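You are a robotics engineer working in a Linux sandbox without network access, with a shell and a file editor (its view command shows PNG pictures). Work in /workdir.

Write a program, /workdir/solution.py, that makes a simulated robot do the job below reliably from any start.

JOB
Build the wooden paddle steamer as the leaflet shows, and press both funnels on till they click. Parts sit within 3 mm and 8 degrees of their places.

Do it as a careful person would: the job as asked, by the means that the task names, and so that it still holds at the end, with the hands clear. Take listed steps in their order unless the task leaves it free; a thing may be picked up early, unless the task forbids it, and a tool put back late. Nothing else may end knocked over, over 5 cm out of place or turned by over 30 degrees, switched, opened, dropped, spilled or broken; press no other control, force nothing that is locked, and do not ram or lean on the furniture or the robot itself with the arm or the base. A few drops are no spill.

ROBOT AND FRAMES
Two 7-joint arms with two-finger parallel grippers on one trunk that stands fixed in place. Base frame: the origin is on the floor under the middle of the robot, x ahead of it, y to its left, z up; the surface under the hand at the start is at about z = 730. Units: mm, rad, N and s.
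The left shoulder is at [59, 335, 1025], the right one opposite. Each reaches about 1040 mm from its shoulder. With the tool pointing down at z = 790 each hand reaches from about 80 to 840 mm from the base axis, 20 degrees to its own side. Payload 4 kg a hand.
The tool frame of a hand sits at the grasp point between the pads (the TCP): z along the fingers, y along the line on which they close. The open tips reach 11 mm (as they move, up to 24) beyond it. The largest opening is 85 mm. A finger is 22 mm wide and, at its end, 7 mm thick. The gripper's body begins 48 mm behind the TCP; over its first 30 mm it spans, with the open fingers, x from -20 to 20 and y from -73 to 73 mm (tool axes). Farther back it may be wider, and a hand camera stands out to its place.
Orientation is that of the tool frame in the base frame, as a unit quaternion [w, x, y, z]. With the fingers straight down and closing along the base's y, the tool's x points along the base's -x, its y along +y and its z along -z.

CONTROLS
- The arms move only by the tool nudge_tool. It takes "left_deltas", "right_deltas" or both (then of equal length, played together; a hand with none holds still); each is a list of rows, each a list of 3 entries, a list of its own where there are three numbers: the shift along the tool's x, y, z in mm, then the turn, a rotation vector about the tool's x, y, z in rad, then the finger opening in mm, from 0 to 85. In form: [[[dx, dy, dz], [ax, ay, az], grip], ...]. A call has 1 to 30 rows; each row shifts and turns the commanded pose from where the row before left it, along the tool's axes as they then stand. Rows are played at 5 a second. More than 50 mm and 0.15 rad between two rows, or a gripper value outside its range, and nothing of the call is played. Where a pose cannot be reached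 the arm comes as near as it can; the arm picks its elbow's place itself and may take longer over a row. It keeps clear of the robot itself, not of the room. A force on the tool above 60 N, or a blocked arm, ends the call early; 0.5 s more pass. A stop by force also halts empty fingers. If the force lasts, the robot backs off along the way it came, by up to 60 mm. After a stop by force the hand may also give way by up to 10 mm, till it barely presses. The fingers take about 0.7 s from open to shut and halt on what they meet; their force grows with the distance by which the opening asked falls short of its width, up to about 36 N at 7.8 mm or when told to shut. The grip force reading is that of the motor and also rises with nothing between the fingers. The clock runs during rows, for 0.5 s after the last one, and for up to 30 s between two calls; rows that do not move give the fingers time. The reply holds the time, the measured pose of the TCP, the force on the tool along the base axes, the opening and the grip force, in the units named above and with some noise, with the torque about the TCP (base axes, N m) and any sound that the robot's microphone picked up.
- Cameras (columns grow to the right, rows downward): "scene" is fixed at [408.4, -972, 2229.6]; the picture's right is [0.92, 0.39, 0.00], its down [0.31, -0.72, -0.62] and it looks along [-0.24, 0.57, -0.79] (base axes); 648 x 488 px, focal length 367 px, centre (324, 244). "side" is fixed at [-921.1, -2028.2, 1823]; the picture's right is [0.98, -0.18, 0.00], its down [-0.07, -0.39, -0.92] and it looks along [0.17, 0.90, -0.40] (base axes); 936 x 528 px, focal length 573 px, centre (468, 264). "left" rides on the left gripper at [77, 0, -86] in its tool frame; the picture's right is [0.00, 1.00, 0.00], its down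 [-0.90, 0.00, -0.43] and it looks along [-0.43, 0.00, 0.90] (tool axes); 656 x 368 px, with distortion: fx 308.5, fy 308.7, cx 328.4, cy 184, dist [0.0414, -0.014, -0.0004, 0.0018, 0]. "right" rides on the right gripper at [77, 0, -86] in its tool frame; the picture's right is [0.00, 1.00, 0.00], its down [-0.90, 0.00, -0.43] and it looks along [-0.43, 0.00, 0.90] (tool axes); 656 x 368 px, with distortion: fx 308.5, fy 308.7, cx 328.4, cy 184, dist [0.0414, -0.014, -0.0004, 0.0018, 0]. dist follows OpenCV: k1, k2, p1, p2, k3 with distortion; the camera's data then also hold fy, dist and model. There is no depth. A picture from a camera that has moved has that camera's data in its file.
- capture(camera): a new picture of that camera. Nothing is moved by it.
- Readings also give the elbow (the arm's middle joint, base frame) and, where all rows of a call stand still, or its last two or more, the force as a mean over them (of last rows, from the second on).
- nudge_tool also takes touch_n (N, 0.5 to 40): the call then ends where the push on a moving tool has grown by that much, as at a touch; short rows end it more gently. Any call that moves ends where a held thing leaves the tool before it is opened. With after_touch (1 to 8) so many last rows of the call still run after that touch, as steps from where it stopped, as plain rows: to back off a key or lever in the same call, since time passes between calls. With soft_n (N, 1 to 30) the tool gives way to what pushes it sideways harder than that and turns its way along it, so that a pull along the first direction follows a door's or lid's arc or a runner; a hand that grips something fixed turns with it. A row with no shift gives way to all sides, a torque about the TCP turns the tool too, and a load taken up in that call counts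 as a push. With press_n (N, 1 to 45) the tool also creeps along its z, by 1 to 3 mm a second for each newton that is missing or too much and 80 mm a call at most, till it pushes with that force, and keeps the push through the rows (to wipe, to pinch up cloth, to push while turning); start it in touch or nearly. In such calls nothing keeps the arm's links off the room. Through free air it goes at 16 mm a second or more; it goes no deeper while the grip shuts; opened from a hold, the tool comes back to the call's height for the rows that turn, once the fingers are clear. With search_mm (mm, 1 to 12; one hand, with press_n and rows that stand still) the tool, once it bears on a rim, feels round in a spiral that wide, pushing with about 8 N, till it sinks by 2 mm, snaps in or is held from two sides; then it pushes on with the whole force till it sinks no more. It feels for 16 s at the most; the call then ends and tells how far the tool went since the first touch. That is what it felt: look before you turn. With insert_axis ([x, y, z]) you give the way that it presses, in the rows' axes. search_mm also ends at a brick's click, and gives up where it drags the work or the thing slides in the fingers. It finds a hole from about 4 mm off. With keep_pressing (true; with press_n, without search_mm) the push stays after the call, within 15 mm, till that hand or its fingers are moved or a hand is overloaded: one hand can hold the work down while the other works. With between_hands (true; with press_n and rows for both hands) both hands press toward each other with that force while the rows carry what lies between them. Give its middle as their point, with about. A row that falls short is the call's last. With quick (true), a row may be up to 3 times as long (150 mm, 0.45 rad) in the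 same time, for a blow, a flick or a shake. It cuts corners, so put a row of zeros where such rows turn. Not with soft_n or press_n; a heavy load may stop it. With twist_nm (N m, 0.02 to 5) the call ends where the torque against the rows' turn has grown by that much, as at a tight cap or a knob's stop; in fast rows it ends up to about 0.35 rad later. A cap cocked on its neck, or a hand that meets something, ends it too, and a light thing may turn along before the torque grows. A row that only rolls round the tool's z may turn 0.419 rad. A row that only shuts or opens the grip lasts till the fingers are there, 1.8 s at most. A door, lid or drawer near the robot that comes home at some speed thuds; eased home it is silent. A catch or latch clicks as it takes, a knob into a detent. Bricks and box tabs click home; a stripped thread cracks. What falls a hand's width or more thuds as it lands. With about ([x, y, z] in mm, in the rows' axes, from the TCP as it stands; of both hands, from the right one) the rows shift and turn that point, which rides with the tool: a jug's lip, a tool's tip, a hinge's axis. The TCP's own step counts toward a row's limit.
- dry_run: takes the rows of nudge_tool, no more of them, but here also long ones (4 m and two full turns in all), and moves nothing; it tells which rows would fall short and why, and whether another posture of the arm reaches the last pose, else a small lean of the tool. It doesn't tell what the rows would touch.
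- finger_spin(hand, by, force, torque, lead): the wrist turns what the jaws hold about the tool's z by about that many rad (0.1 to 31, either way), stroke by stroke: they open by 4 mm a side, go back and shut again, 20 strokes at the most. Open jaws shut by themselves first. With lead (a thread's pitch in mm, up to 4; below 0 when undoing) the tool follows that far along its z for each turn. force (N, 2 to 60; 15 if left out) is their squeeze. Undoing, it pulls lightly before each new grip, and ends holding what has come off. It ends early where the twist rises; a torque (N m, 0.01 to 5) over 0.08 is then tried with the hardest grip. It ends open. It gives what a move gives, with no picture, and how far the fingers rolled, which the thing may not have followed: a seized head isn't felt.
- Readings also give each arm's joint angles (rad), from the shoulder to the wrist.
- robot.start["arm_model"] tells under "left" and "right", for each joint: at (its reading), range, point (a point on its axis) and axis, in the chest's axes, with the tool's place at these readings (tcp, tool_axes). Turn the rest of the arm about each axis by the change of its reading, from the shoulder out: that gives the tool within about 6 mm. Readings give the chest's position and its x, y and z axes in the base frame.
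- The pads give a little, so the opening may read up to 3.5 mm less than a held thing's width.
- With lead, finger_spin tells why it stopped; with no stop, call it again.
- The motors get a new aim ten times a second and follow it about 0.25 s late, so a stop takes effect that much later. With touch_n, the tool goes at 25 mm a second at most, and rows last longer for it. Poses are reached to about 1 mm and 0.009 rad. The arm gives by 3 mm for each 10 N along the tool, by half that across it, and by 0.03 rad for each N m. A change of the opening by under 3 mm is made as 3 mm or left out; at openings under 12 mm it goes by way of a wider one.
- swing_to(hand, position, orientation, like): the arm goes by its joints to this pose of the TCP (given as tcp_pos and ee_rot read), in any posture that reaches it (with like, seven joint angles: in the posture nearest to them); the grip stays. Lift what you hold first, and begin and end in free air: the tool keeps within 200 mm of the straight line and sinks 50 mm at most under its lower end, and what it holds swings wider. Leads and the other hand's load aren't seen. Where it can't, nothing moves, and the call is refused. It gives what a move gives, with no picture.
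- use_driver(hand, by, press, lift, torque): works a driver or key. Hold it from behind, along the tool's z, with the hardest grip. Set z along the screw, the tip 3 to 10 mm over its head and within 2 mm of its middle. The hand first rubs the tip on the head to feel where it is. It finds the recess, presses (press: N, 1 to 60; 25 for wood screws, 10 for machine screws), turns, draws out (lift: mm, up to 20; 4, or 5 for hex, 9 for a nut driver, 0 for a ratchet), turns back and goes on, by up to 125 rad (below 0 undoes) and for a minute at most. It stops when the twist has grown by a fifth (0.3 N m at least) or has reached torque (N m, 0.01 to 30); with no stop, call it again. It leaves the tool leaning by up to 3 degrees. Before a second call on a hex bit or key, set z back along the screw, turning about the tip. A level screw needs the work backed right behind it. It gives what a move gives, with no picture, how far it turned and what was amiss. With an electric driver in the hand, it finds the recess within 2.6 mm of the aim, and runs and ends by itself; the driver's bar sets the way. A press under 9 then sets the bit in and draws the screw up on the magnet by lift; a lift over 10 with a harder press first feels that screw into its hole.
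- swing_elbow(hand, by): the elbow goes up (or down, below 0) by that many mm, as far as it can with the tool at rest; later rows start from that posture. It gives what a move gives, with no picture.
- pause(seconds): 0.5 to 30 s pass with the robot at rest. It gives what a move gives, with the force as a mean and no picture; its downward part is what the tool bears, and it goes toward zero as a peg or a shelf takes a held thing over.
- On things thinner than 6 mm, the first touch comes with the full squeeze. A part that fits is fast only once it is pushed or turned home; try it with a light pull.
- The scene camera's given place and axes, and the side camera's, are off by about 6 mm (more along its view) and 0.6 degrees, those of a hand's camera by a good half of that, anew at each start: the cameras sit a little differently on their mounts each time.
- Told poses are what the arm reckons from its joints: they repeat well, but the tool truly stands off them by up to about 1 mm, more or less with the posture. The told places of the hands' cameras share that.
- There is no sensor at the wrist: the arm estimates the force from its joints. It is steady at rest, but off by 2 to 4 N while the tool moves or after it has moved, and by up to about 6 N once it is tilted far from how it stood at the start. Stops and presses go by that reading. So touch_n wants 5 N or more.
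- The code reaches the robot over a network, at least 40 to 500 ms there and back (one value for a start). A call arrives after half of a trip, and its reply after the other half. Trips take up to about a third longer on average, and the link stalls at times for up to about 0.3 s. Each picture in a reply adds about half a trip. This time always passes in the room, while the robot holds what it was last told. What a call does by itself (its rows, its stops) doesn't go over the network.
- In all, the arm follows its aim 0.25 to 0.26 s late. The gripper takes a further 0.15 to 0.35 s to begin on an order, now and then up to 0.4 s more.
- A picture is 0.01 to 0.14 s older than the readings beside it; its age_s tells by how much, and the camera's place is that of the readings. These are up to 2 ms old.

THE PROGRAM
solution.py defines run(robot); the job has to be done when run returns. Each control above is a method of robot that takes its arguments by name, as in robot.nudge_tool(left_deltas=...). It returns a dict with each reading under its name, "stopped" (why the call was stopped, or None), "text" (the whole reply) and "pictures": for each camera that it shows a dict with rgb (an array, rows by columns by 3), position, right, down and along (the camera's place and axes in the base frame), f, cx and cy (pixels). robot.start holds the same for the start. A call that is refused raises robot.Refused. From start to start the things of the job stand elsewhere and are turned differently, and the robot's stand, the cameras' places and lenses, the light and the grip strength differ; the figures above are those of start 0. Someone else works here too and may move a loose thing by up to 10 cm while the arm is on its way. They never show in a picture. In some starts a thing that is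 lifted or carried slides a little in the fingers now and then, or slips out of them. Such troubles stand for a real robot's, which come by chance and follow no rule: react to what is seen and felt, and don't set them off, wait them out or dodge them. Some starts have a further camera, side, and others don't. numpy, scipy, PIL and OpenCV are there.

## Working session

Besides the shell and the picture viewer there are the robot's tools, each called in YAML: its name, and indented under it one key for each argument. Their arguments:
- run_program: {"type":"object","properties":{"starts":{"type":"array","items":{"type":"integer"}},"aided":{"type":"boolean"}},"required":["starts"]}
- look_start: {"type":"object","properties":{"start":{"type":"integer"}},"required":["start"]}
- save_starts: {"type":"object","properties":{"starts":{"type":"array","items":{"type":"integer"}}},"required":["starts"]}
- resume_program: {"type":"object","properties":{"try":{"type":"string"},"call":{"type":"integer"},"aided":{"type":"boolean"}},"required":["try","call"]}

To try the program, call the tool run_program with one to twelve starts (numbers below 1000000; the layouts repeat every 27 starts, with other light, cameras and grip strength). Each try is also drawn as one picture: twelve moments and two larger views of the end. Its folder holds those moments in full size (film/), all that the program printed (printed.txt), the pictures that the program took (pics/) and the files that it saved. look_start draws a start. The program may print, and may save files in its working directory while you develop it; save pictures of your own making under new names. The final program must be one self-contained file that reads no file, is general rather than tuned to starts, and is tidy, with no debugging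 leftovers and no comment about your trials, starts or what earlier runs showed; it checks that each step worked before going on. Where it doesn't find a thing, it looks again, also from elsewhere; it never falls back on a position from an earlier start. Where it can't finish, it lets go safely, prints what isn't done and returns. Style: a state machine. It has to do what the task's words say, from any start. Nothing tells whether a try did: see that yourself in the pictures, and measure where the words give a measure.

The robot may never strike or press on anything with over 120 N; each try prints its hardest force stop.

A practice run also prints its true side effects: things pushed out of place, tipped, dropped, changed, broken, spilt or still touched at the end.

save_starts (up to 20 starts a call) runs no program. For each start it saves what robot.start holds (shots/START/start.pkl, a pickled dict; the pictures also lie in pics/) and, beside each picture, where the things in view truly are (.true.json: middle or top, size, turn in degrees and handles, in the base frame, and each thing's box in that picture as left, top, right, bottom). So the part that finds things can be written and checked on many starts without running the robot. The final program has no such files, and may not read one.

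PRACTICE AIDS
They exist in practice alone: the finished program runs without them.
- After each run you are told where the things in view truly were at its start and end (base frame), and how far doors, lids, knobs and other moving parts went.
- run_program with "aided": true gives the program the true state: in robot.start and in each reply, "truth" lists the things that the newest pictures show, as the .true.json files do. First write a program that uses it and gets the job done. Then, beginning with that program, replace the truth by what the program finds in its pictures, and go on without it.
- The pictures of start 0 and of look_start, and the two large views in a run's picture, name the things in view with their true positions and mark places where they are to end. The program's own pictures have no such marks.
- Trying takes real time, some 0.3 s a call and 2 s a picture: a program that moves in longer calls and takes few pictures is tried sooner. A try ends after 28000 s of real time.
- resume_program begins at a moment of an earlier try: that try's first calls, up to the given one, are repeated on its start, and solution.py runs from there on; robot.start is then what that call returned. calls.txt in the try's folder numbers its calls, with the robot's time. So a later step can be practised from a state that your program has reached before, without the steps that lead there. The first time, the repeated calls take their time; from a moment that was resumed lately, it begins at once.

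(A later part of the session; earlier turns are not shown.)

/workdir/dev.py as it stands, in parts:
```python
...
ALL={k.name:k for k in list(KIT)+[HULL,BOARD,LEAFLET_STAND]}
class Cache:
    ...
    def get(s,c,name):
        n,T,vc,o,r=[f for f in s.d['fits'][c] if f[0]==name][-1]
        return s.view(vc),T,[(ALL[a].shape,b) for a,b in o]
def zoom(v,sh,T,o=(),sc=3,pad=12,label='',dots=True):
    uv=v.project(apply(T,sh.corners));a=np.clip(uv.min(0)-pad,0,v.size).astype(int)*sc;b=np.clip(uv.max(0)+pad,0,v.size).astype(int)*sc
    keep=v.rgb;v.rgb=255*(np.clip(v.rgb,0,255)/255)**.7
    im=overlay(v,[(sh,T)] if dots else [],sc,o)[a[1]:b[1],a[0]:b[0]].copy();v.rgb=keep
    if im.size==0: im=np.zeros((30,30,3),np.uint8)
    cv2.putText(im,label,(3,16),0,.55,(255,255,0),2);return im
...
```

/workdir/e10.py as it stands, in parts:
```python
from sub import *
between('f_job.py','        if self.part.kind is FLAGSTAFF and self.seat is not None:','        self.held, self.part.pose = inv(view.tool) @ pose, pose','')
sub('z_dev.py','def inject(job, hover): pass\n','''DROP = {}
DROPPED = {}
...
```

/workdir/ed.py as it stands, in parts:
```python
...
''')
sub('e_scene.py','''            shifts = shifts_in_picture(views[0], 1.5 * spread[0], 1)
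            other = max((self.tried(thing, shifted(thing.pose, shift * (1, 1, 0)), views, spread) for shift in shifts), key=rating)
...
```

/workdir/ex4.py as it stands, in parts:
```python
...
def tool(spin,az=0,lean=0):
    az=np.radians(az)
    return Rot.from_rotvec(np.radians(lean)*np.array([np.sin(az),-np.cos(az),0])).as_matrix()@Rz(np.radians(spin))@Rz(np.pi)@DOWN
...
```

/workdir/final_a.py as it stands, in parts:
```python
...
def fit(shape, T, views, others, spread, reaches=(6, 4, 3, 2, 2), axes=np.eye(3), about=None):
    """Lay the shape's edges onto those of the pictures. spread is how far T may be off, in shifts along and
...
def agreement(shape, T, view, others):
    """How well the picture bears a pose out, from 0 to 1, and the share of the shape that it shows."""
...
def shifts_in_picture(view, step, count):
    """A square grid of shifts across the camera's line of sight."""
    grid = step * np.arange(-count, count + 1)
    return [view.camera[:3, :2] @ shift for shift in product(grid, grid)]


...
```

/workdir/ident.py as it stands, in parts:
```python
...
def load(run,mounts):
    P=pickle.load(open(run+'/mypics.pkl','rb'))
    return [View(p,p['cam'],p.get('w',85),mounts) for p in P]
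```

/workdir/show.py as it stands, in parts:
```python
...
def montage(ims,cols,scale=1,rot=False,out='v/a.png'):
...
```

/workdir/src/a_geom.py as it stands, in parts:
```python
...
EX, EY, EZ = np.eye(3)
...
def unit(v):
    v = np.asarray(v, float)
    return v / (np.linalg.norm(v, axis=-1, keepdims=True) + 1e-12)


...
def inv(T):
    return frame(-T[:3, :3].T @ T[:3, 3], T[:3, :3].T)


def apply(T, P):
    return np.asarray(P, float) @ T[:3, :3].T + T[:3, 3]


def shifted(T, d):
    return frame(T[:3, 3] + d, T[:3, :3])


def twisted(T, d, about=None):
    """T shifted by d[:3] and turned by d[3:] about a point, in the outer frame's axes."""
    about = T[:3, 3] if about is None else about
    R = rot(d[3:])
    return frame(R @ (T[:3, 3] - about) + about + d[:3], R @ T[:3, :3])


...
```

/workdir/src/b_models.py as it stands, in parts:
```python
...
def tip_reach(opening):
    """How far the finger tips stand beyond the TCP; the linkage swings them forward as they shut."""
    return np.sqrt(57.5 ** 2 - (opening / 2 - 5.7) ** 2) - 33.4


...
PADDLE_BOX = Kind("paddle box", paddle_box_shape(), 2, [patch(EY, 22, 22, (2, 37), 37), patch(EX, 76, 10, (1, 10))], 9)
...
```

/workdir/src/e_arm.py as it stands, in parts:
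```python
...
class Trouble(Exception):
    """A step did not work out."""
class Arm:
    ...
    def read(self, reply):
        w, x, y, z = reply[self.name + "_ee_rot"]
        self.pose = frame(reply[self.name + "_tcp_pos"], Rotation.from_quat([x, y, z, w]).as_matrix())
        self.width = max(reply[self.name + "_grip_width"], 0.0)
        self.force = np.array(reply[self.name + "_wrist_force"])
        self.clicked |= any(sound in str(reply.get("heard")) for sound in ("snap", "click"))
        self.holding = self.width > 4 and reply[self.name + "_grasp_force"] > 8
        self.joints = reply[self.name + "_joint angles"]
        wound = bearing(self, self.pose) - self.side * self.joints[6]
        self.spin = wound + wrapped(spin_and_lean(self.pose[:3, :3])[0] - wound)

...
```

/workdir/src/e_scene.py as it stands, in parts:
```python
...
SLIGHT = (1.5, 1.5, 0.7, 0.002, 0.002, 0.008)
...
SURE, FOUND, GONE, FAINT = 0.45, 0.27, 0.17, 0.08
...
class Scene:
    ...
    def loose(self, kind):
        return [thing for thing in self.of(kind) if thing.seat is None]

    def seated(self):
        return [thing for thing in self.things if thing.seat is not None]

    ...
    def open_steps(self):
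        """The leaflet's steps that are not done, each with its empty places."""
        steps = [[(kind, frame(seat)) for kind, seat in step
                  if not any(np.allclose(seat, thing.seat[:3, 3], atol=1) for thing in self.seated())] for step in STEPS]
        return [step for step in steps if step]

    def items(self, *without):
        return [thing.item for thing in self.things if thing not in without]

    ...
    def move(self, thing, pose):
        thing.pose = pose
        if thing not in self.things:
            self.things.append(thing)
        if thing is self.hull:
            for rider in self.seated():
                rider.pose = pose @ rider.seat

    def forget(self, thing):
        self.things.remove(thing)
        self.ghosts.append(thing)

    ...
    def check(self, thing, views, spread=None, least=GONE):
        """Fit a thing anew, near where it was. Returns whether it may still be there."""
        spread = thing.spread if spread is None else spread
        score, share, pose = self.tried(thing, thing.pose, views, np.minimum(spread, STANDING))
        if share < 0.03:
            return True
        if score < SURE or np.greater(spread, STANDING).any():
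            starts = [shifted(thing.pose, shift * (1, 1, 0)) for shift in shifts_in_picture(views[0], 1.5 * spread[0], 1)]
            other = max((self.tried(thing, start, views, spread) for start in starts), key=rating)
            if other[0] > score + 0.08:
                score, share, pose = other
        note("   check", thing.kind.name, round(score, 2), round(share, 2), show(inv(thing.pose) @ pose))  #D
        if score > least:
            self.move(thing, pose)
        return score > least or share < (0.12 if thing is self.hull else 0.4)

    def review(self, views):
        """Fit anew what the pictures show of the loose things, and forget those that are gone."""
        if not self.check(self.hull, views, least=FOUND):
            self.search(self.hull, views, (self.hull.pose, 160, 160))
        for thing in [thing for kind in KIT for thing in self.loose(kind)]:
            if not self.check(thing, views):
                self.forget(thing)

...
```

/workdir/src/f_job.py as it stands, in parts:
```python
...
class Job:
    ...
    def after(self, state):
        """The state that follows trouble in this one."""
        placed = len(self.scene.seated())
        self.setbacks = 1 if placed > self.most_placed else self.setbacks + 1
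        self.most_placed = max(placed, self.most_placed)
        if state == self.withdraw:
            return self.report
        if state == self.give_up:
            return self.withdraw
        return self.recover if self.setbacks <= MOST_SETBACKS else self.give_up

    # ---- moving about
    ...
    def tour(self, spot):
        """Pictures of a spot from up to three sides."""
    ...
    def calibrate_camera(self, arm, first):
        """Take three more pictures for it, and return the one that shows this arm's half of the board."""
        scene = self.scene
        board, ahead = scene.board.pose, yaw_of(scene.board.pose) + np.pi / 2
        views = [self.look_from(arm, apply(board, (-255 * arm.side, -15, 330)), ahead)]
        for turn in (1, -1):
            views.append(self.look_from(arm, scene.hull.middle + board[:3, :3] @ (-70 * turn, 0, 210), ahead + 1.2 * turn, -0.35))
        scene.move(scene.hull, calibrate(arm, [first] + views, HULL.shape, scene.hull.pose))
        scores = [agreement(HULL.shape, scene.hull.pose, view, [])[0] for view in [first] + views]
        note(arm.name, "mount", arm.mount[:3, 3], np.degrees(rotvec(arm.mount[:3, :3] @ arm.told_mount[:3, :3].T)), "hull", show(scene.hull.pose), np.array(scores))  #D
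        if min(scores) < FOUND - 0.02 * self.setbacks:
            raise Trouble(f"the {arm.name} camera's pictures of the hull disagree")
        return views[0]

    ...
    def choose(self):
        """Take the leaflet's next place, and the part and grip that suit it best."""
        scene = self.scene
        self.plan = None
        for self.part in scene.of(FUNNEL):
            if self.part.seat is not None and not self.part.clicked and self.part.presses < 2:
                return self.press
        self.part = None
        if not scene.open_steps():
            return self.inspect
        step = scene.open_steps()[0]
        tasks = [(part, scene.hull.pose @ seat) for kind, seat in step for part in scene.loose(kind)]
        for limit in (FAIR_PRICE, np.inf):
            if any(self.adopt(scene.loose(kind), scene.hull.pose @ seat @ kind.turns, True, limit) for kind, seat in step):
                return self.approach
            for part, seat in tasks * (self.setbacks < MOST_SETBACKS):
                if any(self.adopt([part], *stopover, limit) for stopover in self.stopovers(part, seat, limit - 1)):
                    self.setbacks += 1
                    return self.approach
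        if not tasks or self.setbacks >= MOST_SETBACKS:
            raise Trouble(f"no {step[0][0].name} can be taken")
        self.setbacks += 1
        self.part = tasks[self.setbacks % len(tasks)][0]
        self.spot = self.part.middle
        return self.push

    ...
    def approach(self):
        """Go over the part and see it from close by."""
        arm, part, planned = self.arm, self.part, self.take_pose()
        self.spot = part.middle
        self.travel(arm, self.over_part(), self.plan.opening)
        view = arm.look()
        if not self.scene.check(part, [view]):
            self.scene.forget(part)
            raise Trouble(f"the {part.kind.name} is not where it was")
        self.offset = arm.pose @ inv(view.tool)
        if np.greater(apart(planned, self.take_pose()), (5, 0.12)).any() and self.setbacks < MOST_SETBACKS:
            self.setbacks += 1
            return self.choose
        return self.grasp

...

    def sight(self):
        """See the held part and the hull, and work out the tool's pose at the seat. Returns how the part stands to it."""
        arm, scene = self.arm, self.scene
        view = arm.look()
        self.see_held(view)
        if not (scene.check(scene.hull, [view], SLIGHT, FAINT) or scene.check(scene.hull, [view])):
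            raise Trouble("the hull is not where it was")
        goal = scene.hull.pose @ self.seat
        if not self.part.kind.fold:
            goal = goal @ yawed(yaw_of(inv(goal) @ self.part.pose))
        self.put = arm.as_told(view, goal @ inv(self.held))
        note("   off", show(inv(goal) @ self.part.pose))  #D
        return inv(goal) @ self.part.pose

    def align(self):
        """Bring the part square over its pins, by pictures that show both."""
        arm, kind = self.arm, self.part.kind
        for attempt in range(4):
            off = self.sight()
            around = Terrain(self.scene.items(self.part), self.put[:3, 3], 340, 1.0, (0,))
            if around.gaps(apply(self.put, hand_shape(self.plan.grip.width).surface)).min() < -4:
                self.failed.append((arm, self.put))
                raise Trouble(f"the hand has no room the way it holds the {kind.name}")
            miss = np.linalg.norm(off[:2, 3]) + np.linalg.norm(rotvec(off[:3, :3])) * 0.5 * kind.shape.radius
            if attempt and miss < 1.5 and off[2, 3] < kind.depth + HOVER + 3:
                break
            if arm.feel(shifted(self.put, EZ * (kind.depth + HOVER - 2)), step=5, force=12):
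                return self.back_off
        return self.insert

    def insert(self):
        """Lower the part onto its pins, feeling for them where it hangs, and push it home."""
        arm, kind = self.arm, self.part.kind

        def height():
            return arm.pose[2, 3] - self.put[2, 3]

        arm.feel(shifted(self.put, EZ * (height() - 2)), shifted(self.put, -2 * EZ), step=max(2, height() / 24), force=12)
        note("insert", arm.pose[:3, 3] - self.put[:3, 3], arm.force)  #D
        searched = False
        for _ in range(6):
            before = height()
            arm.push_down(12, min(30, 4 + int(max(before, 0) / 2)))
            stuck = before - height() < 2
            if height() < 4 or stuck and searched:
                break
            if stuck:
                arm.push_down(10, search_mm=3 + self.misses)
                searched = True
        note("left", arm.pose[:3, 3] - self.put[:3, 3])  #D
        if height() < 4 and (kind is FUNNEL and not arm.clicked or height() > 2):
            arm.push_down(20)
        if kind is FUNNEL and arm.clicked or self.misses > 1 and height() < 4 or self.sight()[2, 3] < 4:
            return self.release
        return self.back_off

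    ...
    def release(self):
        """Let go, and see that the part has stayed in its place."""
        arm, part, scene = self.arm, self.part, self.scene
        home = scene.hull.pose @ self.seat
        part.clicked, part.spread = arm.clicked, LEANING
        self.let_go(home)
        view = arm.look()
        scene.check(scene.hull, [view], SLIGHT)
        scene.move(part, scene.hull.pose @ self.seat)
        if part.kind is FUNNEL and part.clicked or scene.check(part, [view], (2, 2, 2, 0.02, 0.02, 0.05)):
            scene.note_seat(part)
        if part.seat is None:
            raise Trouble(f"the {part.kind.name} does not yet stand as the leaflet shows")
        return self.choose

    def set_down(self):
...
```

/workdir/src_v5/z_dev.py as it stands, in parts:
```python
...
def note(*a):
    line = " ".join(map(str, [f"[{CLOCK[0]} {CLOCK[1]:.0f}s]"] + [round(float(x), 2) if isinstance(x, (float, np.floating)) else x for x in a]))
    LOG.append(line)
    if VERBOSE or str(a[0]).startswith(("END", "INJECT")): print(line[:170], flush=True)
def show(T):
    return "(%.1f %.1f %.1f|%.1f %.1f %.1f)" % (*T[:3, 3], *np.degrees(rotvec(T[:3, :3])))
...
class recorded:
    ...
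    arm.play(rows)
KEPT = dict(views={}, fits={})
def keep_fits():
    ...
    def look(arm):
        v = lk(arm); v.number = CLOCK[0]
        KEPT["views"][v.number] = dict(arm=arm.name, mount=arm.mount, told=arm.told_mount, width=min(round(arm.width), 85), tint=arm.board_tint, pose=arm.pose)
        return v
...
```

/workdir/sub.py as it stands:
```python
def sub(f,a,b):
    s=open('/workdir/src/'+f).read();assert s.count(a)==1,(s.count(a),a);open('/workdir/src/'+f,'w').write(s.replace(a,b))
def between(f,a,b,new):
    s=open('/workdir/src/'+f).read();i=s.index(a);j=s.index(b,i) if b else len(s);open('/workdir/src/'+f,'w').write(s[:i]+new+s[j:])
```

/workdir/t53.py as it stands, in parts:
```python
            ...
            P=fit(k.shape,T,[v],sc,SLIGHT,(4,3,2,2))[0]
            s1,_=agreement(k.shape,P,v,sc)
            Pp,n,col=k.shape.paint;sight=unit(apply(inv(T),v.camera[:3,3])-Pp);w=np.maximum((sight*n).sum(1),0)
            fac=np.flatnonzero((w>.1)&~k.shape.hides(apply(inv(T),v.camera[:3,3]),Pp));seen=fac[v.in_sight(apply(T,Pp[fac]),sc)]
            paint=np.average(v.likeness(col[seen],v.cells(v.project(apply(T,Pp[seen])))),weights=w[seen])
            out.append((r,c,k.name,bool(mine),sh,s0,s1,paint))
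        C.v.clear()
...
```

```bash
cd /workdir && python - <<'EOF'
s=open('t53.py').read()
s=s.replace("            s1,_=agreement(k.shape,P,v,sc)\n","""            s1,_=agreement(k.shape,P,v,sc)
            if s1<SURE and (mine or k is not PADDLE_BOX or c%3==0):
                for d in shifts_in_picture(v,2.25,1):
                    s1=max(s1,agreement(k.shape,fit(k.shape,shifted(T,d*(1,1,0)),[v],sc,SLIGHT)[0],v,sc)[0])
""")
open('t56.py','w').write(s)
EOF
(python t56.py sA.pkl 24.24 24.25 24.26 24.27 24.28 24.29 24.30 24.31 24.32 24.33 24.34 18.15 18.16 18.17 18.18 &
python t56.py sB.pkl 24.35 32.1008 32.1014 32.102 32.2004 32.2023 32.2035 32.2052 36.50 36.56 18.19 18.20 18.21 18.22 21.21 21.23; wait)
cat > t54.py <<'EOF'
import pickle,numpy as np
D=pickle.load(open('sA.pkl','rb'))+pickle.load(open('sB.pkl','rb'))
np.set_printoptions(precision=2,suppress=True,linewidth=170)
for k in dict.fromkeys(d[2] for d in D):
    for there in (True,False):
        X=np.array([d[4:] for d in D if d[2]==k and d[3]==there and d[4]>.4])
        if len(X): print(k,there,len(X),'score',np.percentile(X[:,2],[0,2,10,50,90,98,100]))
for d in sorted([d for d in D if d[3] and d[4]>.4],key=lambda d:d[6])[:15]: print(d[:3],np.array(d[4:]))
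EOF
python t54.py
```

```text
paddle box True 246 score [0.29 0.42 0.5  0.61 0.71 0.78 0.89]
paddle box False 807 score [0.   0.   0.   0.03 0.15 0.42 0.51]
funnel True 451 score [0.26 0.46 0.55 0.74 0.95 0.97 0.99]
funnel False 314 score [0.   0.   0.   0.   0.02 0.05 0.1 ]
sun deck True 187 score [0.19 0.28 0.46 0.65 0.78 0.84 0.9 ]
sun deck False 31 score [0.01 0.01 0.01 0.03 0.06 0.09 0.09]
wheelhouse True 171 score [0.07 0.18 0.35 0.54 0.73 0.82 0.86]
wheelhouse False 117 score [0.   0.   0.   0.   0.02 0.02 0.03]
lifeboat True 100 score [0.45 0.52 0.58 0.73 0.84 0.87 0.89]
lifeboat False 149 score [0.   0.   0.   0.   0.01 0.02 0.03]
flagstaff True 6 score [0.67 0.67 0.68 0.73 0.76 0.77 0.77]
flagstaff False 93 score [0.01 0.01 0.01 0.03 0.08 0.12 0.14]
capstan True 99 score [0.37 0.46 0.53 0.64 0.76 0.81 0.85]
capstan False 170 score [0.   0.   0.   0.   0.02 0.03 0.06]
mast False 125 score [0.   0.   0.01 0.02 0.04 0.06 0.07]
saloon block True 7 score [0.51 0.51 0.52 0.53 0.58 0.58 0.58]
('24.24', 196, 'wheelhouse') [0.46 0.02 0.07 0.14]
('32.102', 158, 'wheelhouse') [0.42 0.06 0.12 0.2 ]
('24.34', 183, 'wheelhouse') [0.46 0.01 0.13 0.17]
('18.21', 263, 'wheelhouse') [0.44 0.02 0.17 0.25]
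('32.2035', 85, 'sun deck') [0.55 0.17 0.19 0.47]
('18.15', 199, 'wheelhouse') [0.4  0.1  0.2  0.51]
('18.20', 181, 'wheelhouse') [0.46 0.02 0.22 0.41]
('32.2035', 83, 'sun deck') [0.6  0.23 0.24 0.58]
('21.21', 217, 'wheelhouse') [0.45 0.12 0.24 0.27]
('32.2035', 262, 'funnel') [0.4  0.23 0.26 0.54]
('32.1008', 142, 'sun deck') [0.48 0.27 0.28 0.73]
('32.2035', 89, 'sun deck') [0.47 0.25 0.28 0.63]
('24.30', 177, 'wheelhouse') [0.52 0.08 0.28 0.47]
('32.1008', 109, 'sun deck') [0.43 0.13 0.28 0.87]
('24.33', 107, 'sun deck') [0.54 0.28 0.29 0.68]
```

```bash
cd /workdir && grep -h "] inspect" runs/0{24,32,33,36}*/log.txt | awk '{print $NF, $4}' | sort -n | awk '$2!="saloon" && $2!="sun"' | head -8; cp -r src src_v6; cat sub.py
```

```text
0.92 lifeboat
0.93 lifeboat
0.94 lifeboat
0.96 flagstaff
0.96 flagstaff
0.96 flagstaff
0.96 flagstaff
0.96 flagstaff
def sub(f,a,b):
    s=open('/workdir/src/'+f).read();assert s.count(a)==1,(s.count(a),a);open('/workdir/src/'+f,'w').write(s.replace(a,b))
def between(f,a,b,new):
    s=open('/workdir/src/'+f).read();i=s.index(a);j=s.index(b,i) if b else len(s);open('/workdir/src/'+f,'w').write(s[:i]+new+s[j:])
```

```bash
cd /workdir && python - <<'EOF'
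from sub import *
sub('e_scene.py','''        if score > least:
            self.move(thing, pose)
        return score > least or share < (0.12 if thing is self.hull else 0.4)
''','''        if score > least and thing.seat is None:
            self.move(thing, pose)
        return score > least or share < (0.12 if thing is self.hull else 0.4 if thing.seat is None else 0.6)
''')
sub('f_job.py','''    def sight(self):
        """See the held part and the hull, and work out the tool's pose at the seat. Returns how the part stands to it."""
        arm, scene = self.arm, self.scene
        view = arm.look()
''','''    def see_built(self, views, least=FAINT):
        """Make sure that the parts put on so far are still in their places, as far as these pictures show them."""
        for part in self.scene.seated():
            if not (part.clicked or self.scene.check(part, views, SLIGHT, least)):
                self.spot = part.middle
                self.scene.forget(part)
                raise Trouble(f"the {part.kind.name} has left its place")

    def sight(self, view):
        """See the held part and the hull, and work out the tool's pose at the seat. Returns how the part stands to it."""
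        arm, scene = self.arm, self.scene
''')
sub('f_job.py','''            off = self.sight()
''','''            view = arm.look()
            off = self.sight(view)
            self.see_built([view])
''')
sub('f_job.py','self.sight()[2, 3]','self.sight(arm.look())[2, 3]')
between('f_job.py','''        scene = self.scene
        views = self.tour(scene.hull.middle)''','''        return self.withdraw

    def give_up''','''        views = self.tour(self.scene.hull.middle)
        self.scene.review(views)
        self.see_built(views, GONE)
''')
sub('f_job.py','''does not yet stand as the leaflet shows")
''','''does not yet stand as the leaflet shows")
        self.see_built([view])
''')
sub('f_job.py','''        self.part = None
        if not scene.open_steps():''','''        self.part = None
        fake(self)  #D
        if not scene.open_steps():''')
sub('z_dev.py','''KEPT = dict(''','''FAKE = []
def fake(job):
    scene = job.scene
    steps = scene.open_steps()
    for kind, seat in (steps[0] if steps and len(steps[0]) == 1 else []):
        if kind.name in FAKE and scene.loose(kind):
            FAKE.remove(kind.name)
            part = scene.loose(kind)[0]
            part.seat, part.pose = seat, scene.hull.pose @ seat
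            note("INJECT fake", kind.name)
KEPT = dict(''')
EOF
cat build.py; sed -n '/def release/,/def set_down/p' src/f_job.py
```

```text
import glob,sys
final='final' in sys.argv
out=''
for f in sorted(glob.glob('/workdir/src/[a-z]_*.py')):
    if final and 'z_dev' in f: continue
    for l in open(f):
        if final and l.rstrip().endswith('#D'): continue
        out+=l
if len(sys.argv)>1 and not final: out=out.replace('DROP = {}','DROP = '+sys.argv[1])
open('/workdir/solution.py','w').write(out)
compile(out,'solution.py','exec');print(len(out.splitlines()),'lines')
    def release(self):
        """Let go, and see that the part has stayed in its place."""
        arm, part, scene = self.arm, self.part, self.scene
        home = scene.hull.pose @ self.seat
        part.clicked, part.spread = arm.clicked, LEANING
        self.let_go(home)
        view = arm.look()
        scene.check(scene.hull, [view], SLIGHT)
        scene.move(part, scene.hull.pose @ self.seat)
        if part.kind is FUNNEL and part.clicked or scene.check(part, [view], (2, 2, 2, 0.02, 0.02, 0.05)):
            scene.note_seat(part)
        if part.seat is None:
            raise Trouble(f"the {part.kind.name} does not yet stand as the leaflet shows")
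        self.see_built([view])
        return self.choose

    def set_down(self):
```

```bash
cd /workdir && python - <<'EOF'
from sub import *
sub('z_dev.py','if steps and len(steps[0]) == 1 else','if steps else')
sub('z_dev.py','FAKE = []','FAKE = ["wheelhouse", "capstan", "lifeboat"]')
EOF
python build.py
```

```text
2224 lines
```

run_program:
  starts: [3,14,20,26]

```text
start 3: the program ran to its end; ended at 1110 s after 497 calls; force stops 0; side effects: none; picture: runs/037_start3/film.png
truly, at the start (base frame, mm): steamer hull middle [616.0, -26.0, 796.0], turned -93.0 degrees; saloon block middle [761.0, -151.0, 754.0], turned -90.0 degrees; sun deck middle [771.0, 84.0, 744.0], turned -95.0 degrees; wheelhouse middle [759.0, -298.0, 755.0], turned -81.0 degrees; paddle box middle [589.0, 255.0, 758.0], turned -85.0 degrees; paddle box middle [558.0, -309.0, 758.0], turned -103.0 degrees; lifeboat middle [649.0, 248.0, 748.0], turned -99.0 degrees; capstan middle [618.0, -297.0, 749.0], turned -93.0 degrees; mast middle [721.0, 292.0, 806.0], turned -93.0 degrees; flagstaff middle [710.0, 237.0, 785.0], turned -3.0 degrees; steamer funnel middle [788.0, 231.0, 770.0], turned -93.0 degrees; steamer funnel middle [684.0, -295.0, 770.0], turned -93.0 degrees; steamer project board middle [671.0, -29.0, 734.0], turned -93.0 degrees; mast holder middle [720.0, 264.0, 750.0], turned -93.0 degrees
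truly, at the end (base frame, mm): steamer hull middle [617.0, -26.0, 796.0], turned -93.0 degrees; saloon block middle [616.0, -29.0, 806.0], turned -93.0 degrees; sun deck middle [616.0, -29.0, 826.0], turned -93.0 degrees; wheelhouse middle [614.0, -78.0, 847.0], turned -93.0 degrees; paddle box middle [559.0, -23.0, 810.0], turned -93.0 degrees; paddle box middle [675.0, -28.0, 810.0], turned -93.0 degrees; lifeboat middle [623.0, 99.0, 800.0], turned -92.0 degrees; mast middle [611.0, -145.0, 836.0], turned -93.0 degrees; flagstaff middle [625.0, 163.0, 815.0], turned -91.0 degrees; steamer funnel middle [617.0, -10.0, 862.0], turned -60.0 degrees; steamer funnel middle [619.0, 32.0, 862.0], turned -91.0 degrees
[131 266s] INJECT fake wheelhouse
approach: the paddle box is not where it was
align: the wheelhouse has left its place
[300 694s] INJECT fake capstan
[300 694s] INJECT fake lifeboat
align: the capstan has left its place
align: the lifeboat has left its place
The steamer is built.
[497 1110s] END cpu 518

start 14: the program ran to its end; ended at 851 s after 468 calls; force stops 0; side effects: none; picture: runs/037_start14/film.png
truly, at the start (base frame, mm): steamer hull middle [596.0, -96.0, 796.0], turned -98.0 degrees; saloon block middle [729.0, -233.0, 754.0], turned -95.0 degrees; sun deck middle [761.0, 0.0, 744.0], turned -100.0 degrees; wheelhouse middle [715.0, -380.0, 755.0], turned -86.0 degrees; paddle box middle [594.0, 187.0, 758.0], turned -90.0 degrees; paddle box middle [514.0, -373.0, 758.0], turned -108.0 degrees; lifeboat middle [653.0, 174.0, 748.0], turned -104.0 degrees; capstan middle [575.0, -366.0, 749.0], turned -98.0 degrees; mast middle [729.0, 212.0, 806.0], turned -98.0 degrees; flagstaff middle [713.0,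 157.0, 785.0], turned -8.0 degrees; steamer funnel middle [790.0, 145.0, 770.0], turned -98.0 degrees; steamer funnel middle [640.0, -370.0, 770.0], turned -98.0 degrees; mast holder middle [725.0, 184.0, 750.0], turned -98.0 degrees; steamer project board middle [651.0, -104.0, 734.0], turned -98.0 degrees
truly, at the end (base frame, mm): steamer hull middle [597.0, -96.0, 796.0], turned -98.0 degrees; saloon block middle [597.0, -99.0, 806.0], turned -98.0 degrees; sun deck middle [597.0, -99.0, 826.0], turned -98.0 degrees; wheelhouse middle [591.0, -147.0, 847.0], turned -97.0 degrees; paddle box middle [540.0, -88.0, 810.0], turned -97.0 degrees; paddle box middle [655.0, -104.0, 810.0], turned -97.0 degrees; lifeboat middle [614.0, 28.0, 800.0], turned -98.0 degrees; capstan middle [576.0, -255.0, 801.0], turned -92.0 degrees; mast middle [581.0, -215.0, 836.0], turned -99.0 degrees; flagstaff middle [622.0, 91.0, 815.0], turned -94.0 degrees; steamer funnel middle [599.0, -80.0, 862.0], turned -70.0 degrees; steamer funnel middle [605.0, -39.0, 862.0], turned -97.0 degrees
[137 234s] INJECT fake wheelhouse
align: the wheelhouse has left its place
[275 495s] INJECT fake capstan
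[275 495s] INJECT fake lifeboat
align: the capstan has left its place
align: the lifeboat has left its place
The steamer is built.
[468 851s] END cpu 461

start 20: the program ran to its end; ended at 939 s after 486 calls; force stops 0; side effects: none; picture: runs/037_start20/film.png
truly, at the start (base frame, mm): steamer hull middle [634.0, 64.0, 796.0], turned -85.0 degrees; saloon block middle [794.0, -40.0, 754.0], turned -82.0 degrees; sun deck middle [772.0, 194.0, 744.0], turned -87.0 degrees; wheelhouse middle [812.0, -186.0, 755.0], turned -73.0 degrees; paddle box middle [568.0, 339.0, 758.0], turned -77.0 degrees; paddle box middle [615.0, -224.0, 758.0], turned -95.0 degrees; lifeboat middle [628.0, 339.0, 748.0], turned -91.0 degrees; capstan middle [673.0, -204.0, 749.0], turned -85.0 degrees; mast middle [694.0, 394.0, 806.0], turned -85.0 degrees; flagstaff middle [690.0, 337.0, 785.0], turned 5.0 degrees; steamer funnel middle [769.0, 342.0, 770.0], turned -85.0 degrees; steamer funnel middle [738.0, -193.0, 770.0], turned -85.0 degrees; mast holder middle [696.0, 366.0, 750.0], turned -85.0 degrees; steamer project board middle [688.0, 69.0, 734.0], turned -85.0 degrees
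truly, at the end (base frame, mm): steamer hull middle [634.0, 64.0, 796.0], turned -85.0 degrees; saloon block middle [634.0, 61.0, 806.0], turned -85.0 degrees; sun deck middle [634.0, 60.0, 826.0], turned -85.0 degrees; wheelhouse middle [639.0, 12.0, 847.0], turned -84.0 degrees; paddle box middle [692.0, 69.0, 810.0], turned 95.0 degrees; paddle box middle [576.0, 58.0, 810.0], turned -85.0 degrees; lifeboat middle [623.0, 188.0, 800.0], turned 96.0 degrees; capstan middle [649.0, -96.0, 801.0], turned -92.0 degrees; mast middle [645.0, -56.0, 837.0], turned 79.0 degrees; flagstaff middle [616.0, 251.0, 815.0], turned -83.0 degrees; steamer funnel middle [629.0, 121.0, 862.0], turned -86.0 degrees; steamer funnel middle [633.0, 79.0, 862.0], turned -85.0 degrees; mast holder middle [695.0, 364.0, 750.0], turned -85.0 degrees
[116 209s] INJECT fake wheelhouse
align: the wheelhouse has left its place
[249 498s] INJECT fake capstan
[249 498s] INJECT fake lifeboat
align: the capstan has left its place
back_off: the mast does not go onto its pins
align: the lifeboat has left its place
The steamer is built.
[486 939s] END cpu 556

start 26: the program ran to its end; ended at 1054 s after 490 calls; force stops 0; side effects: none; picture: runs/037_start26/film.png
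truly, at the start (base frame, mm): steamer hull middle [594.0, -57.0, 796.0], turned -95.0 degrees; saloon block middle [733.0, -188.0, 754.0], turned -92.0 degrees; sun deck middle [754.0, 46.0, 744.0], turned -97.0 degrees; wheelhouse middle [725.0, -335.0, 755.0], turned -83.0 degrees; paddle box middle [580.0, 226.0, 758.0], turned -87.0 degrees; paddle box middle [524.0, -337.0, 758.0], turned -105.0 degrees; lifeboat middle [639.0, 215.0, 748.0], turned -101.0 degrees; capstan middle [585.0, -327.0, 749.0], turned -95.0 degrees; mast middle [713.0, 257.0, 806.0], turned -95.0 degrees; flagstaff middle [700.0, 202.0, 785.0], turned -5.0 degrees; steamer funnel middle [778.0, 192.0, 770.0], turned -95.0 degrees; steamer funnel middle [650.0, -328.0, 770.0], turned -95.0 degrees; mast holder middle [711.0, 229.0, 750.0], turned -95.0 degrees; steamer project board middle [649.0, -62.0, 734.0], turned -95.0 degrees
truly, at the end (base frame, mm): steamer hull middle [595.0, -57.0, 796.0], turned -95.0 degrees; saloon block middle [595.0, -60.0, 806.0], turned -95.0 degrees; sun deck middle [595.0, -60.0, 826.0], turned -95.0 degrees; wheelhouse middle [591.0, -108.0, 847.0], turned -95.0 degrees; paddle box middle [537.0, -51.0, 810.0], turned -95.0 degrees; paddle box middle [652.0, -62.0, 810.0], turned -95.0 degrees; lifeboat middle [606.0, 67.0, 800.0], turned -95.0 degrees; capstan middle [581.0, -216.0, 801.0], turned -100.0 degrees; mast middle [584.0, -176.0, 836.0], turned -96.0 degrees; flagstaff middle [612.0, 131.0, 815.0], turned -92.0 degrees; steamer funnel middle [596.0, -41.0, 862.0], turned -124.0 degrees; steamer funnel middle [600.0, 1.0, 862.0], turned -94.0 degrees
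[128 259s] INJECT fake wheelhouse
approach: the paddle box is not where it was
align: the wheelhouse has left its place
[295 647s] INJECT fake capstan
[295 647s] INJECT fake lifeboat
align: the capstan has left its place
align: the lifeboat has left its place
The steamer is built.
[490 1054s] END cpu 510
```

```bash
cd /workdir && grep -n "== mast\|TROUBLE\|== flag" runs/037_start20/log.txt | cut -c1-170; awk -F'[][ ]' '$2>=318 && $2<=400' runs/037_start20/log.txt | grep -v "check \(hull\|wheel\|paddle\|sun\|saloon\|capstan\|life\|mast holder\|funnel\)" | cut -c1-175 | head -90
```

```text
127:[131 242s] TROUBLE align the wheelhouse has left its place (686.1 68.5 842.3|-7.7 171.1 0.9)
278:[249 498s] == mast left 2.1 w 16 lean [8, 8] [ 2.23  0.   78.35] 32 26 
290:[261 518s] TROUBLE align the capstan has left its place (642.7 -56.7 907.1|-175.5 -31.3 -12.0)
348:[330 657s] == mast left 2.1 w 16 lean [8, 8] [ 2.23  0.   78.35] 32 26 
389:[354 690s] TROUBLE back_off the mast does not go onto its pins (641.2 -58.9 905.6|-175.5 -30.9 -12.9)
399:[372 714s] == flagstaff left 2.0 w 14 lean [0, 0] [ 0.    0.   25.89] 30 24 
408:[384 760s] TROUBLE align the lifeboat has left its place (617.2 243.1 855.6|-159.5 83.2 -0.2)
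451:[424 848s] == flagstaff left 2.0 w 14 lean [0, 0] [ 0.    0.   25.89] 30 24 
478:[445 878s] == mast left 7.4 w 16 lean [16, 66] [18.11 -0.   77.03] 32 26 
[318 643s] width 17.9 [-0.4 -1.6  1.5]
[321 646s] held 0.25 (0.1 -0.0 0.5|-0.0 -0.4 -0.0) 0.27 (0.3 -0.0 0.7|0.0 -2.1 -0.0)
[321 646s]    off (0.8 -0.1 36.6|-0.7 -0.5 -0.0)
[323 648s] held 0.27 (0.2 -0.1 0.4|0.0 -0.3 0.0) 0.29 (0.1 -0.0 0.7|0.0 -0.8 0.0)
[323 648s]    off (-0.5 0.2 16.4|0.0 0.1 -0.0)
[324 651s] insert [ 0.36 -0.43 -0.57] [ 0.  -3.3  3.5]
[325 653s] push 12 {}  [-3.1 -4.4 12.4] 815.9
[325 653s] left [ 0.46 -0.43 -0.57]
[326 653s] held 0.19 (0.2 -0.1 0.4|0.0 -0.3 0.0) 0.19 (0.3 -0.1 0.6|0.0 -1.1 0.0)
[326 653s]    off (0.1 0.4 -0.2|-0.1 -0.0 -0.0)
[330 657s]    seat capstan (0.3 0.5 -0.2|0.0 -0.0 0.0)
[330 657s] == mast left 2.1 w 16 lean [8, 8] [ 2.23  0.   78.35] 32 26 
[337 665s]    check mast 0.7 1.0 (-0.4 0.5 -0.1|-0.0 0.1 -0.9)
[339 671s] at take (-0.6 1.1 0.1|-0.3 -0.1 -0.1) [-1.3 -0.3 -0.6]
[340 671s]    check mast 0.76 1.0 (-0.4 -0.1 -0.6|-0.1 0.1 0.7)
[341 673s] width 15.6 [-1.2  0.4 -0.4]
[344 679s] held 0.03 (0.1 -0.3 0.1|-0.1 -0.3 -0.0) 0.08 (1.0 -0.3 -8.5|-0.1 0.4 -0.0)
[344 679s]    off (1.5 -0.9 41.0|0.0 -0.4 0.0)
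[347 682s] held 0.03 (0.1 -0.4 0.0|-0.1 -0.5 -0.0) 0.08 (1.0 -0.3 -8.5|-0.1 0.5 -0.0)
[347 682s]    off (2.4 0.8 47.9|0.1 -0.5 0.0)
[350 685s] held 0.05 (0.1 -0.3 0.0|-0.1 -0.4 -0.0) 0.11 (1.0 -0.3 -8.6|-0.1 0.6 -0.0)
[350 685s]    off (1.0 1.1 47.9|0.4 -0.3 0.0)
[353 688s] held 0.02 (0.1 -0.3 0.0|-0.1 -0.4 -0.0) 0.06 (2.5 -0.3 -4.0|-0.1 -7.1 -0.0)
[353 688s]    off (1.0 0.1 47.6|-0.1 -0.1 -0.0)
[354 690s] TROUBLE back_off the mast does not go onto its pins (641.2 -58.9 905.6|-175.5 -30.9 -12.9)
[357 696s] held 0.02 (0.0 -0.3 -0.1|-0.1 -0.4 -0.0) 0.04 (2.6 -0.3 -4.1|-0.1 -7.2 -0.0)
[372 714s]    check mast 0.04 1.0 (-0.0 0.2 0.3|0.0 -0.1 0.6)
[372 714s]    check flagstaff 0.61 1.0 (0.0 -0.2 0.1|-0.0 0.0 -31.2)
[372 714s] search mast [0.59 0.58 0.52 0.2  0.2  0.16 0.16]
[372 714s]    found (743.0 400.0 759.4|6.4 -82.1 21.8) up [ 0.98 -0.15  0.14]
[372 714s]    seat mast (453.7 105.1 -31.8|-39.1 -73.2 -31.5)
[372 714s]    seat flagstaff (-85.3 88.9 -30.4|-0.2 -0.1 59.3)
[372 714s] == flagstaff left 2.0 w 14 lean [0, 0] [ 0.    0.   25.89] 30 24 
[377 748s]    check flagstaff 0.8 0.99 (0.3 -0.5 -0.0|-0.0 0.0 -0.6)
[379 754s] at take (-0.2 0.5 -0.2|0.0 -0.0 -0.2) [-1.2 -2.   0. ]
[380 754s]    check flagstaff 0.71 0.83 (0.4 0.4 -0.0|-0.0 -0.0 0.7)
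[381 756s] width 13.7 [-1.1 -2.2  0.2]
[384 760s] held 0.56 (0.0 0.4 0.0|0.2 -0.0 -0.0) 0.56 (0.1 0.4 0.1|0.2 -0.1 -0.0)
[384 760s]    off (-1.0 0.6 39.0|0.3 0.3 -0.2)
[384 760s] TROUBLE align the lifeboat has left its place (617.2 243.1 855.6|-159.5 83.2 -0.2)
[387 766s] held 0.62 (0.0 0.4 -0.0|0.1 -0.1 -0.0) 0.62 (0.1 0.4 -0.1|0.1 -0.3 -0.0)
```

```bash
cd /workdir && cat > t57.py <<'EOF'
from tr import *
VERBOSE.clear()
C=Cache(sys.argv[1]);ims=[]
for c in eval(sys.argv[2]):
    v=C.view(c);im=np.clip(255*(np.clip(v.rgb,0,255)/255)**.8,0,255).astype('u1').copy();cv2.putText(im,str(c),(3,28),0,1,(255,255,0),2);ims.append(im)
montage(ims,3,.9)
a,b=eval(sys.argv[3])
for i in range(a,b):
    n,ar,r=C.log[i]
    if n=='dry_run':continue
    h='left'
    print(i,n,{k:v for k,v in ar.items() if 'deltas' not in k},np.array(r.get(h+'_tcp_pos',0)),r.get(h+'_grip_width'),r.get(h+'_grasp_force'),r.get(h+'_wrist_force'),(r.get('stopped') or '')[:60],r.get('heard'))
EOF
python t57.py 37.20 '[261,340,344,347,353,357]' '(340,362)'
```

```text
340 capture {'camera': 'left'} 0 None None None  None
341 nudge_tool {} [691.  390.7 839.2] 15.6 35.3 [-1.2, 0.4, -0.4]  None
342 nudge_tool {} [690.4 389.9 870.5] 15.6 35.9 [-1.0, -0.6, -0.3]  None
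343 nudge_tool {} [641.  -56.8 909.6] 5.9 33.9 [-1.9, -0.6, 3.4]  None
344 capture {'camera': 'left'} 0 None None None  None
345 nudge_tool {'touch_n': 12} [640.7 -59.1 908.3] 5.9 34.2 [-1.9, -0.1, -0.1] stopped in row 4 (left hand): the force on the tool changed  None
346 nudge_tool {} [640.2 -58.7 915.5] 5.9 34.7 [-1.2, -0.3, -1.3]  None
347 capture {'camera': 'left'} 0 None None None  None
348 nudge_tool {'touch_n': 12} [641.2 -58.6 907.6] 5.9 34.4 [-1.5, -0.9, 0.7] stopped in row 5 (left hand): the force on the tool changed  None
349 nudge_tool {} [641.1 -58.4 915.7] 5.9 34.3 [-1.4, 0.1, -0.3]  None
350 capture {'camera': 'left'} 0 None None None  None
351 nudge_tool {'touch_n': 12} [640.5 -58.2 906.8] 5.9 35.0 [-2.7, -0.3, 1.0] stopped in row 5 (left hand): the force on the tool changed  None
352 nudge_tool {} [640.5 -58.2 915.2] 5.9 34.5 [-2.3, 0.0, 0.8]  None
353 capture {'camera': 'left'} 0 None None None  None
354 nudge_tool {'touch_n': 12} [641.2 -58.9 905.6] 5.9 34.2 [-2.1, -0.8, 1.5] stopped in row 6 (left hand): the force on the tool changed  None
355 nudge_tool {} [641.  -57.6 935.9] 5.9 34.1 [-1.8, -1.6, -1.8]  None
356 nudge_tool {} [691.5 390.8 879.6] 5.9 34.7 [-1.7, -0.4, -0.7]  None
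357 capture {'camera': 'left'} 0 None None None  None
358 nudge_tool {} [689.8 390.7 863. ] 5.9 34.8 [-1.7, 0.3, -1.0]  None
359 nudge_tool {'touch_n': 7} [689.  390.9 853.8] 5.9 34.6 [-2.1, -0.7, -0.4] stopped in row 8 (left hand): the force on the tool changed  None
360 nudge_tool {} [690.2 390.5 853.5] 32.0 0.1 [-2.0, -1.2, -1.1]  None
361 nudge_tool {} [686.8 389.6 878.5] 32.0 0.1 [-1.1, -1.1, -1.3]  None
```

View /workdir/v/a.png

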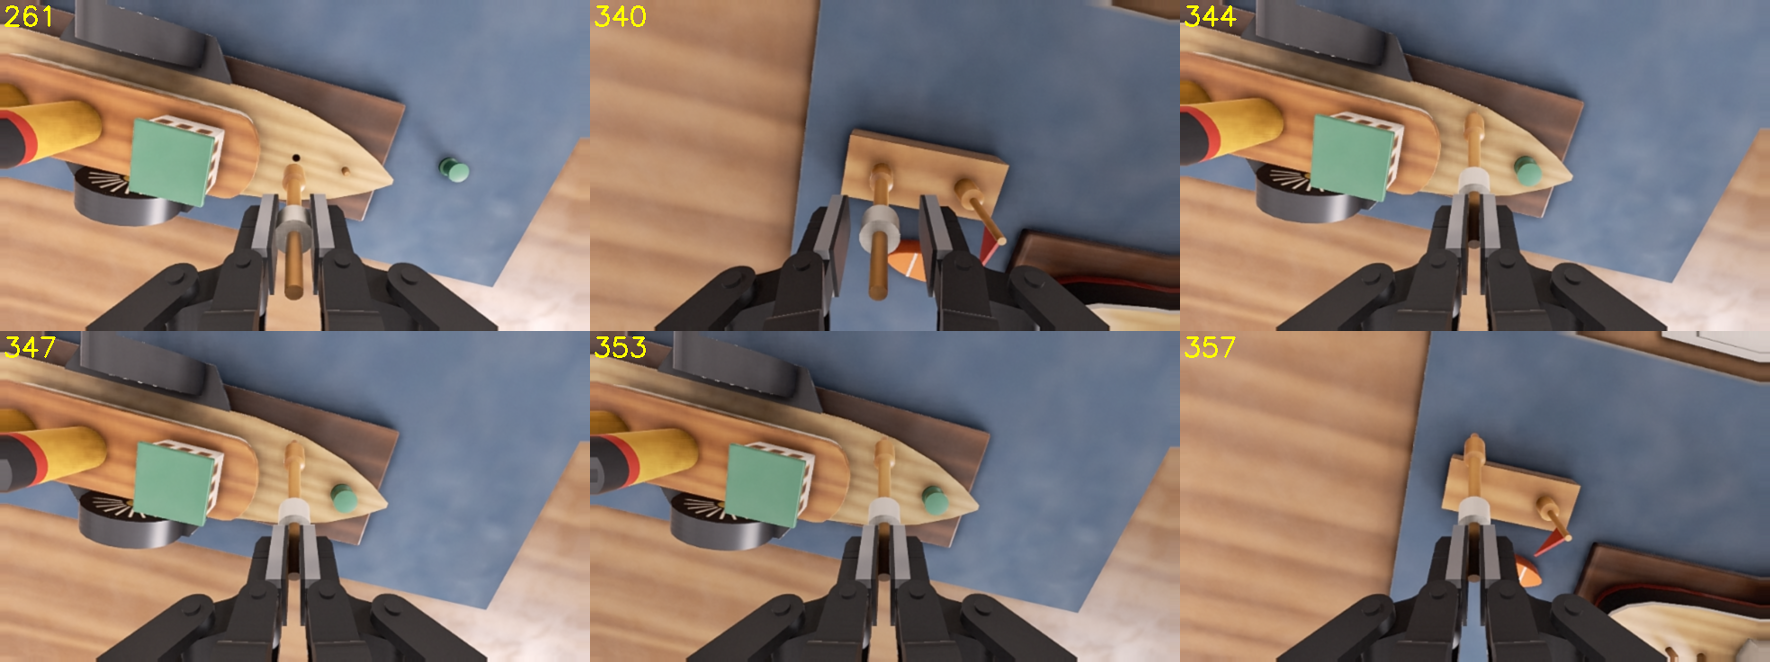

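```bash
cd /workdir && cat > t58.py <<'EOF'
from tr import *
VERBOSE.clear()
def wide(C,c,name,drops,swings,sides=(0,)):
    F=[f for f in C.d['fits'][c] if f[0]==name and not f[3]];T=F[0][1];v=C.view(c);shape=ALL[name].shape
    w=C.d['views'][c]['width'];pads=apply(v.tool,EZ*(tip_reach(w)-8));across=v.tool[:3,1];level=unit(np.cross(across,EZ));axes=np.column_stack([level,across,np.cross(level,across)])
    R=[]
    for d,s,e in product(drops,swings,sides):
        st=twisted(T,np.r_[-d*EZ+e*level,0,0,0],pads);st=twisted(st,np.r_[0,0,0,s*across],pads)
        P=fit(shape,st,[v],[],(2,0.6,3,0.005,0.06,0.005),(6,4,3,2,2),axes,pads)[0]
        R.append((agreement(shape,P,v,[])[0],d,s,e,P))
    R.sort(key=lambda x:-x[0])
    return F[0][4][0],max(f[4][0] for f in F),R,T,v,shape
if __name__=='__main__':
    C=Cache('37.20');ims=[]
    for c in (344,347,350,353,357):
        t=time.time();s0,s1,R,T,v,shape=wide(C,c,'mast',np.arange(0,46,5),np.arange(-6,7)*.1,(-5,0,5))
        print(c,round(s0,2),round(time.time()-t,1),[(round(r[0],2),int(r[1]),round(float(r[2]),1),r[3]) for r in R[:6]],show(inv(v.tool)@R[0][4]@inv(inv(v.tool)@T)))
        ims.append(cv2.resize(zoom(v,shape,R[0][4],sc=4,pad=25),(300,700)))
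    montage(ims,5,1)
EOF
python t58.py | sed 's/np.float64//g'
```

```text
344 0.03 3.3 [((0.54), 30, 0.3, 0), ((0.54), 40, 0.3, 5), ((0.53), 35, 0.3, 5), ((0.45), 25, 0.3, -5), ((0.42), 35, 0.3, 0), ((0.4), 25, 0.2, -5)] (-0.8 0.2 31.5|0.0 19.0 -0.0)
347 0.03 3.0 [((0.58), 30, 0.3, 0), ((0.57), 40, 0.3, 5), ((0.55), 35, 0.3, 5), ((0.54), 35, 0.4, 5), ((0.53), 25, 0.3, -5), ((0.46), 35, 0.3, 0)] (-0.7 0.3 31.4|-0.1 20.3 0.0)
350 0.05 3.1 [((0.57), 30, 0.3, 0), ((0.55), 40, 0.3, 5), ((0.53), 35, 0.4, 5), ((0.5), 35, 0.3, 5), ((0.49), 25, 0.3, -5), ((0.44), 20, 0.3, -5)] (-0.5 0.2 31.1|-0.1 20.5 0.0)
353 0.02 2.9 [((0.53), 35, 0.4, 5), ((0.5), 30, 0.4, 0), ((0.45), 30, 0.3, 0), ((0.42), 25, 0.3, -5), ((0.4), 25, 0.4, 0), ((0.39), 35, 0.3, 0)] (-2.1 0.3 34.1|-0.2 23.2 0.0)
357 0.02 3.0 [((0.58), 35, 0.4, 5), ((0.57), 30, 0.4, 0), ((0.52), 25, 0.3, -5), ((0.51), 25, 0.4, -5), ((0.5), 25, 0.4, 0), ((0.47), 30, 0.3, 0)] (-1.2 0.4 32.9|-0.0 24.1 -0.0)
```

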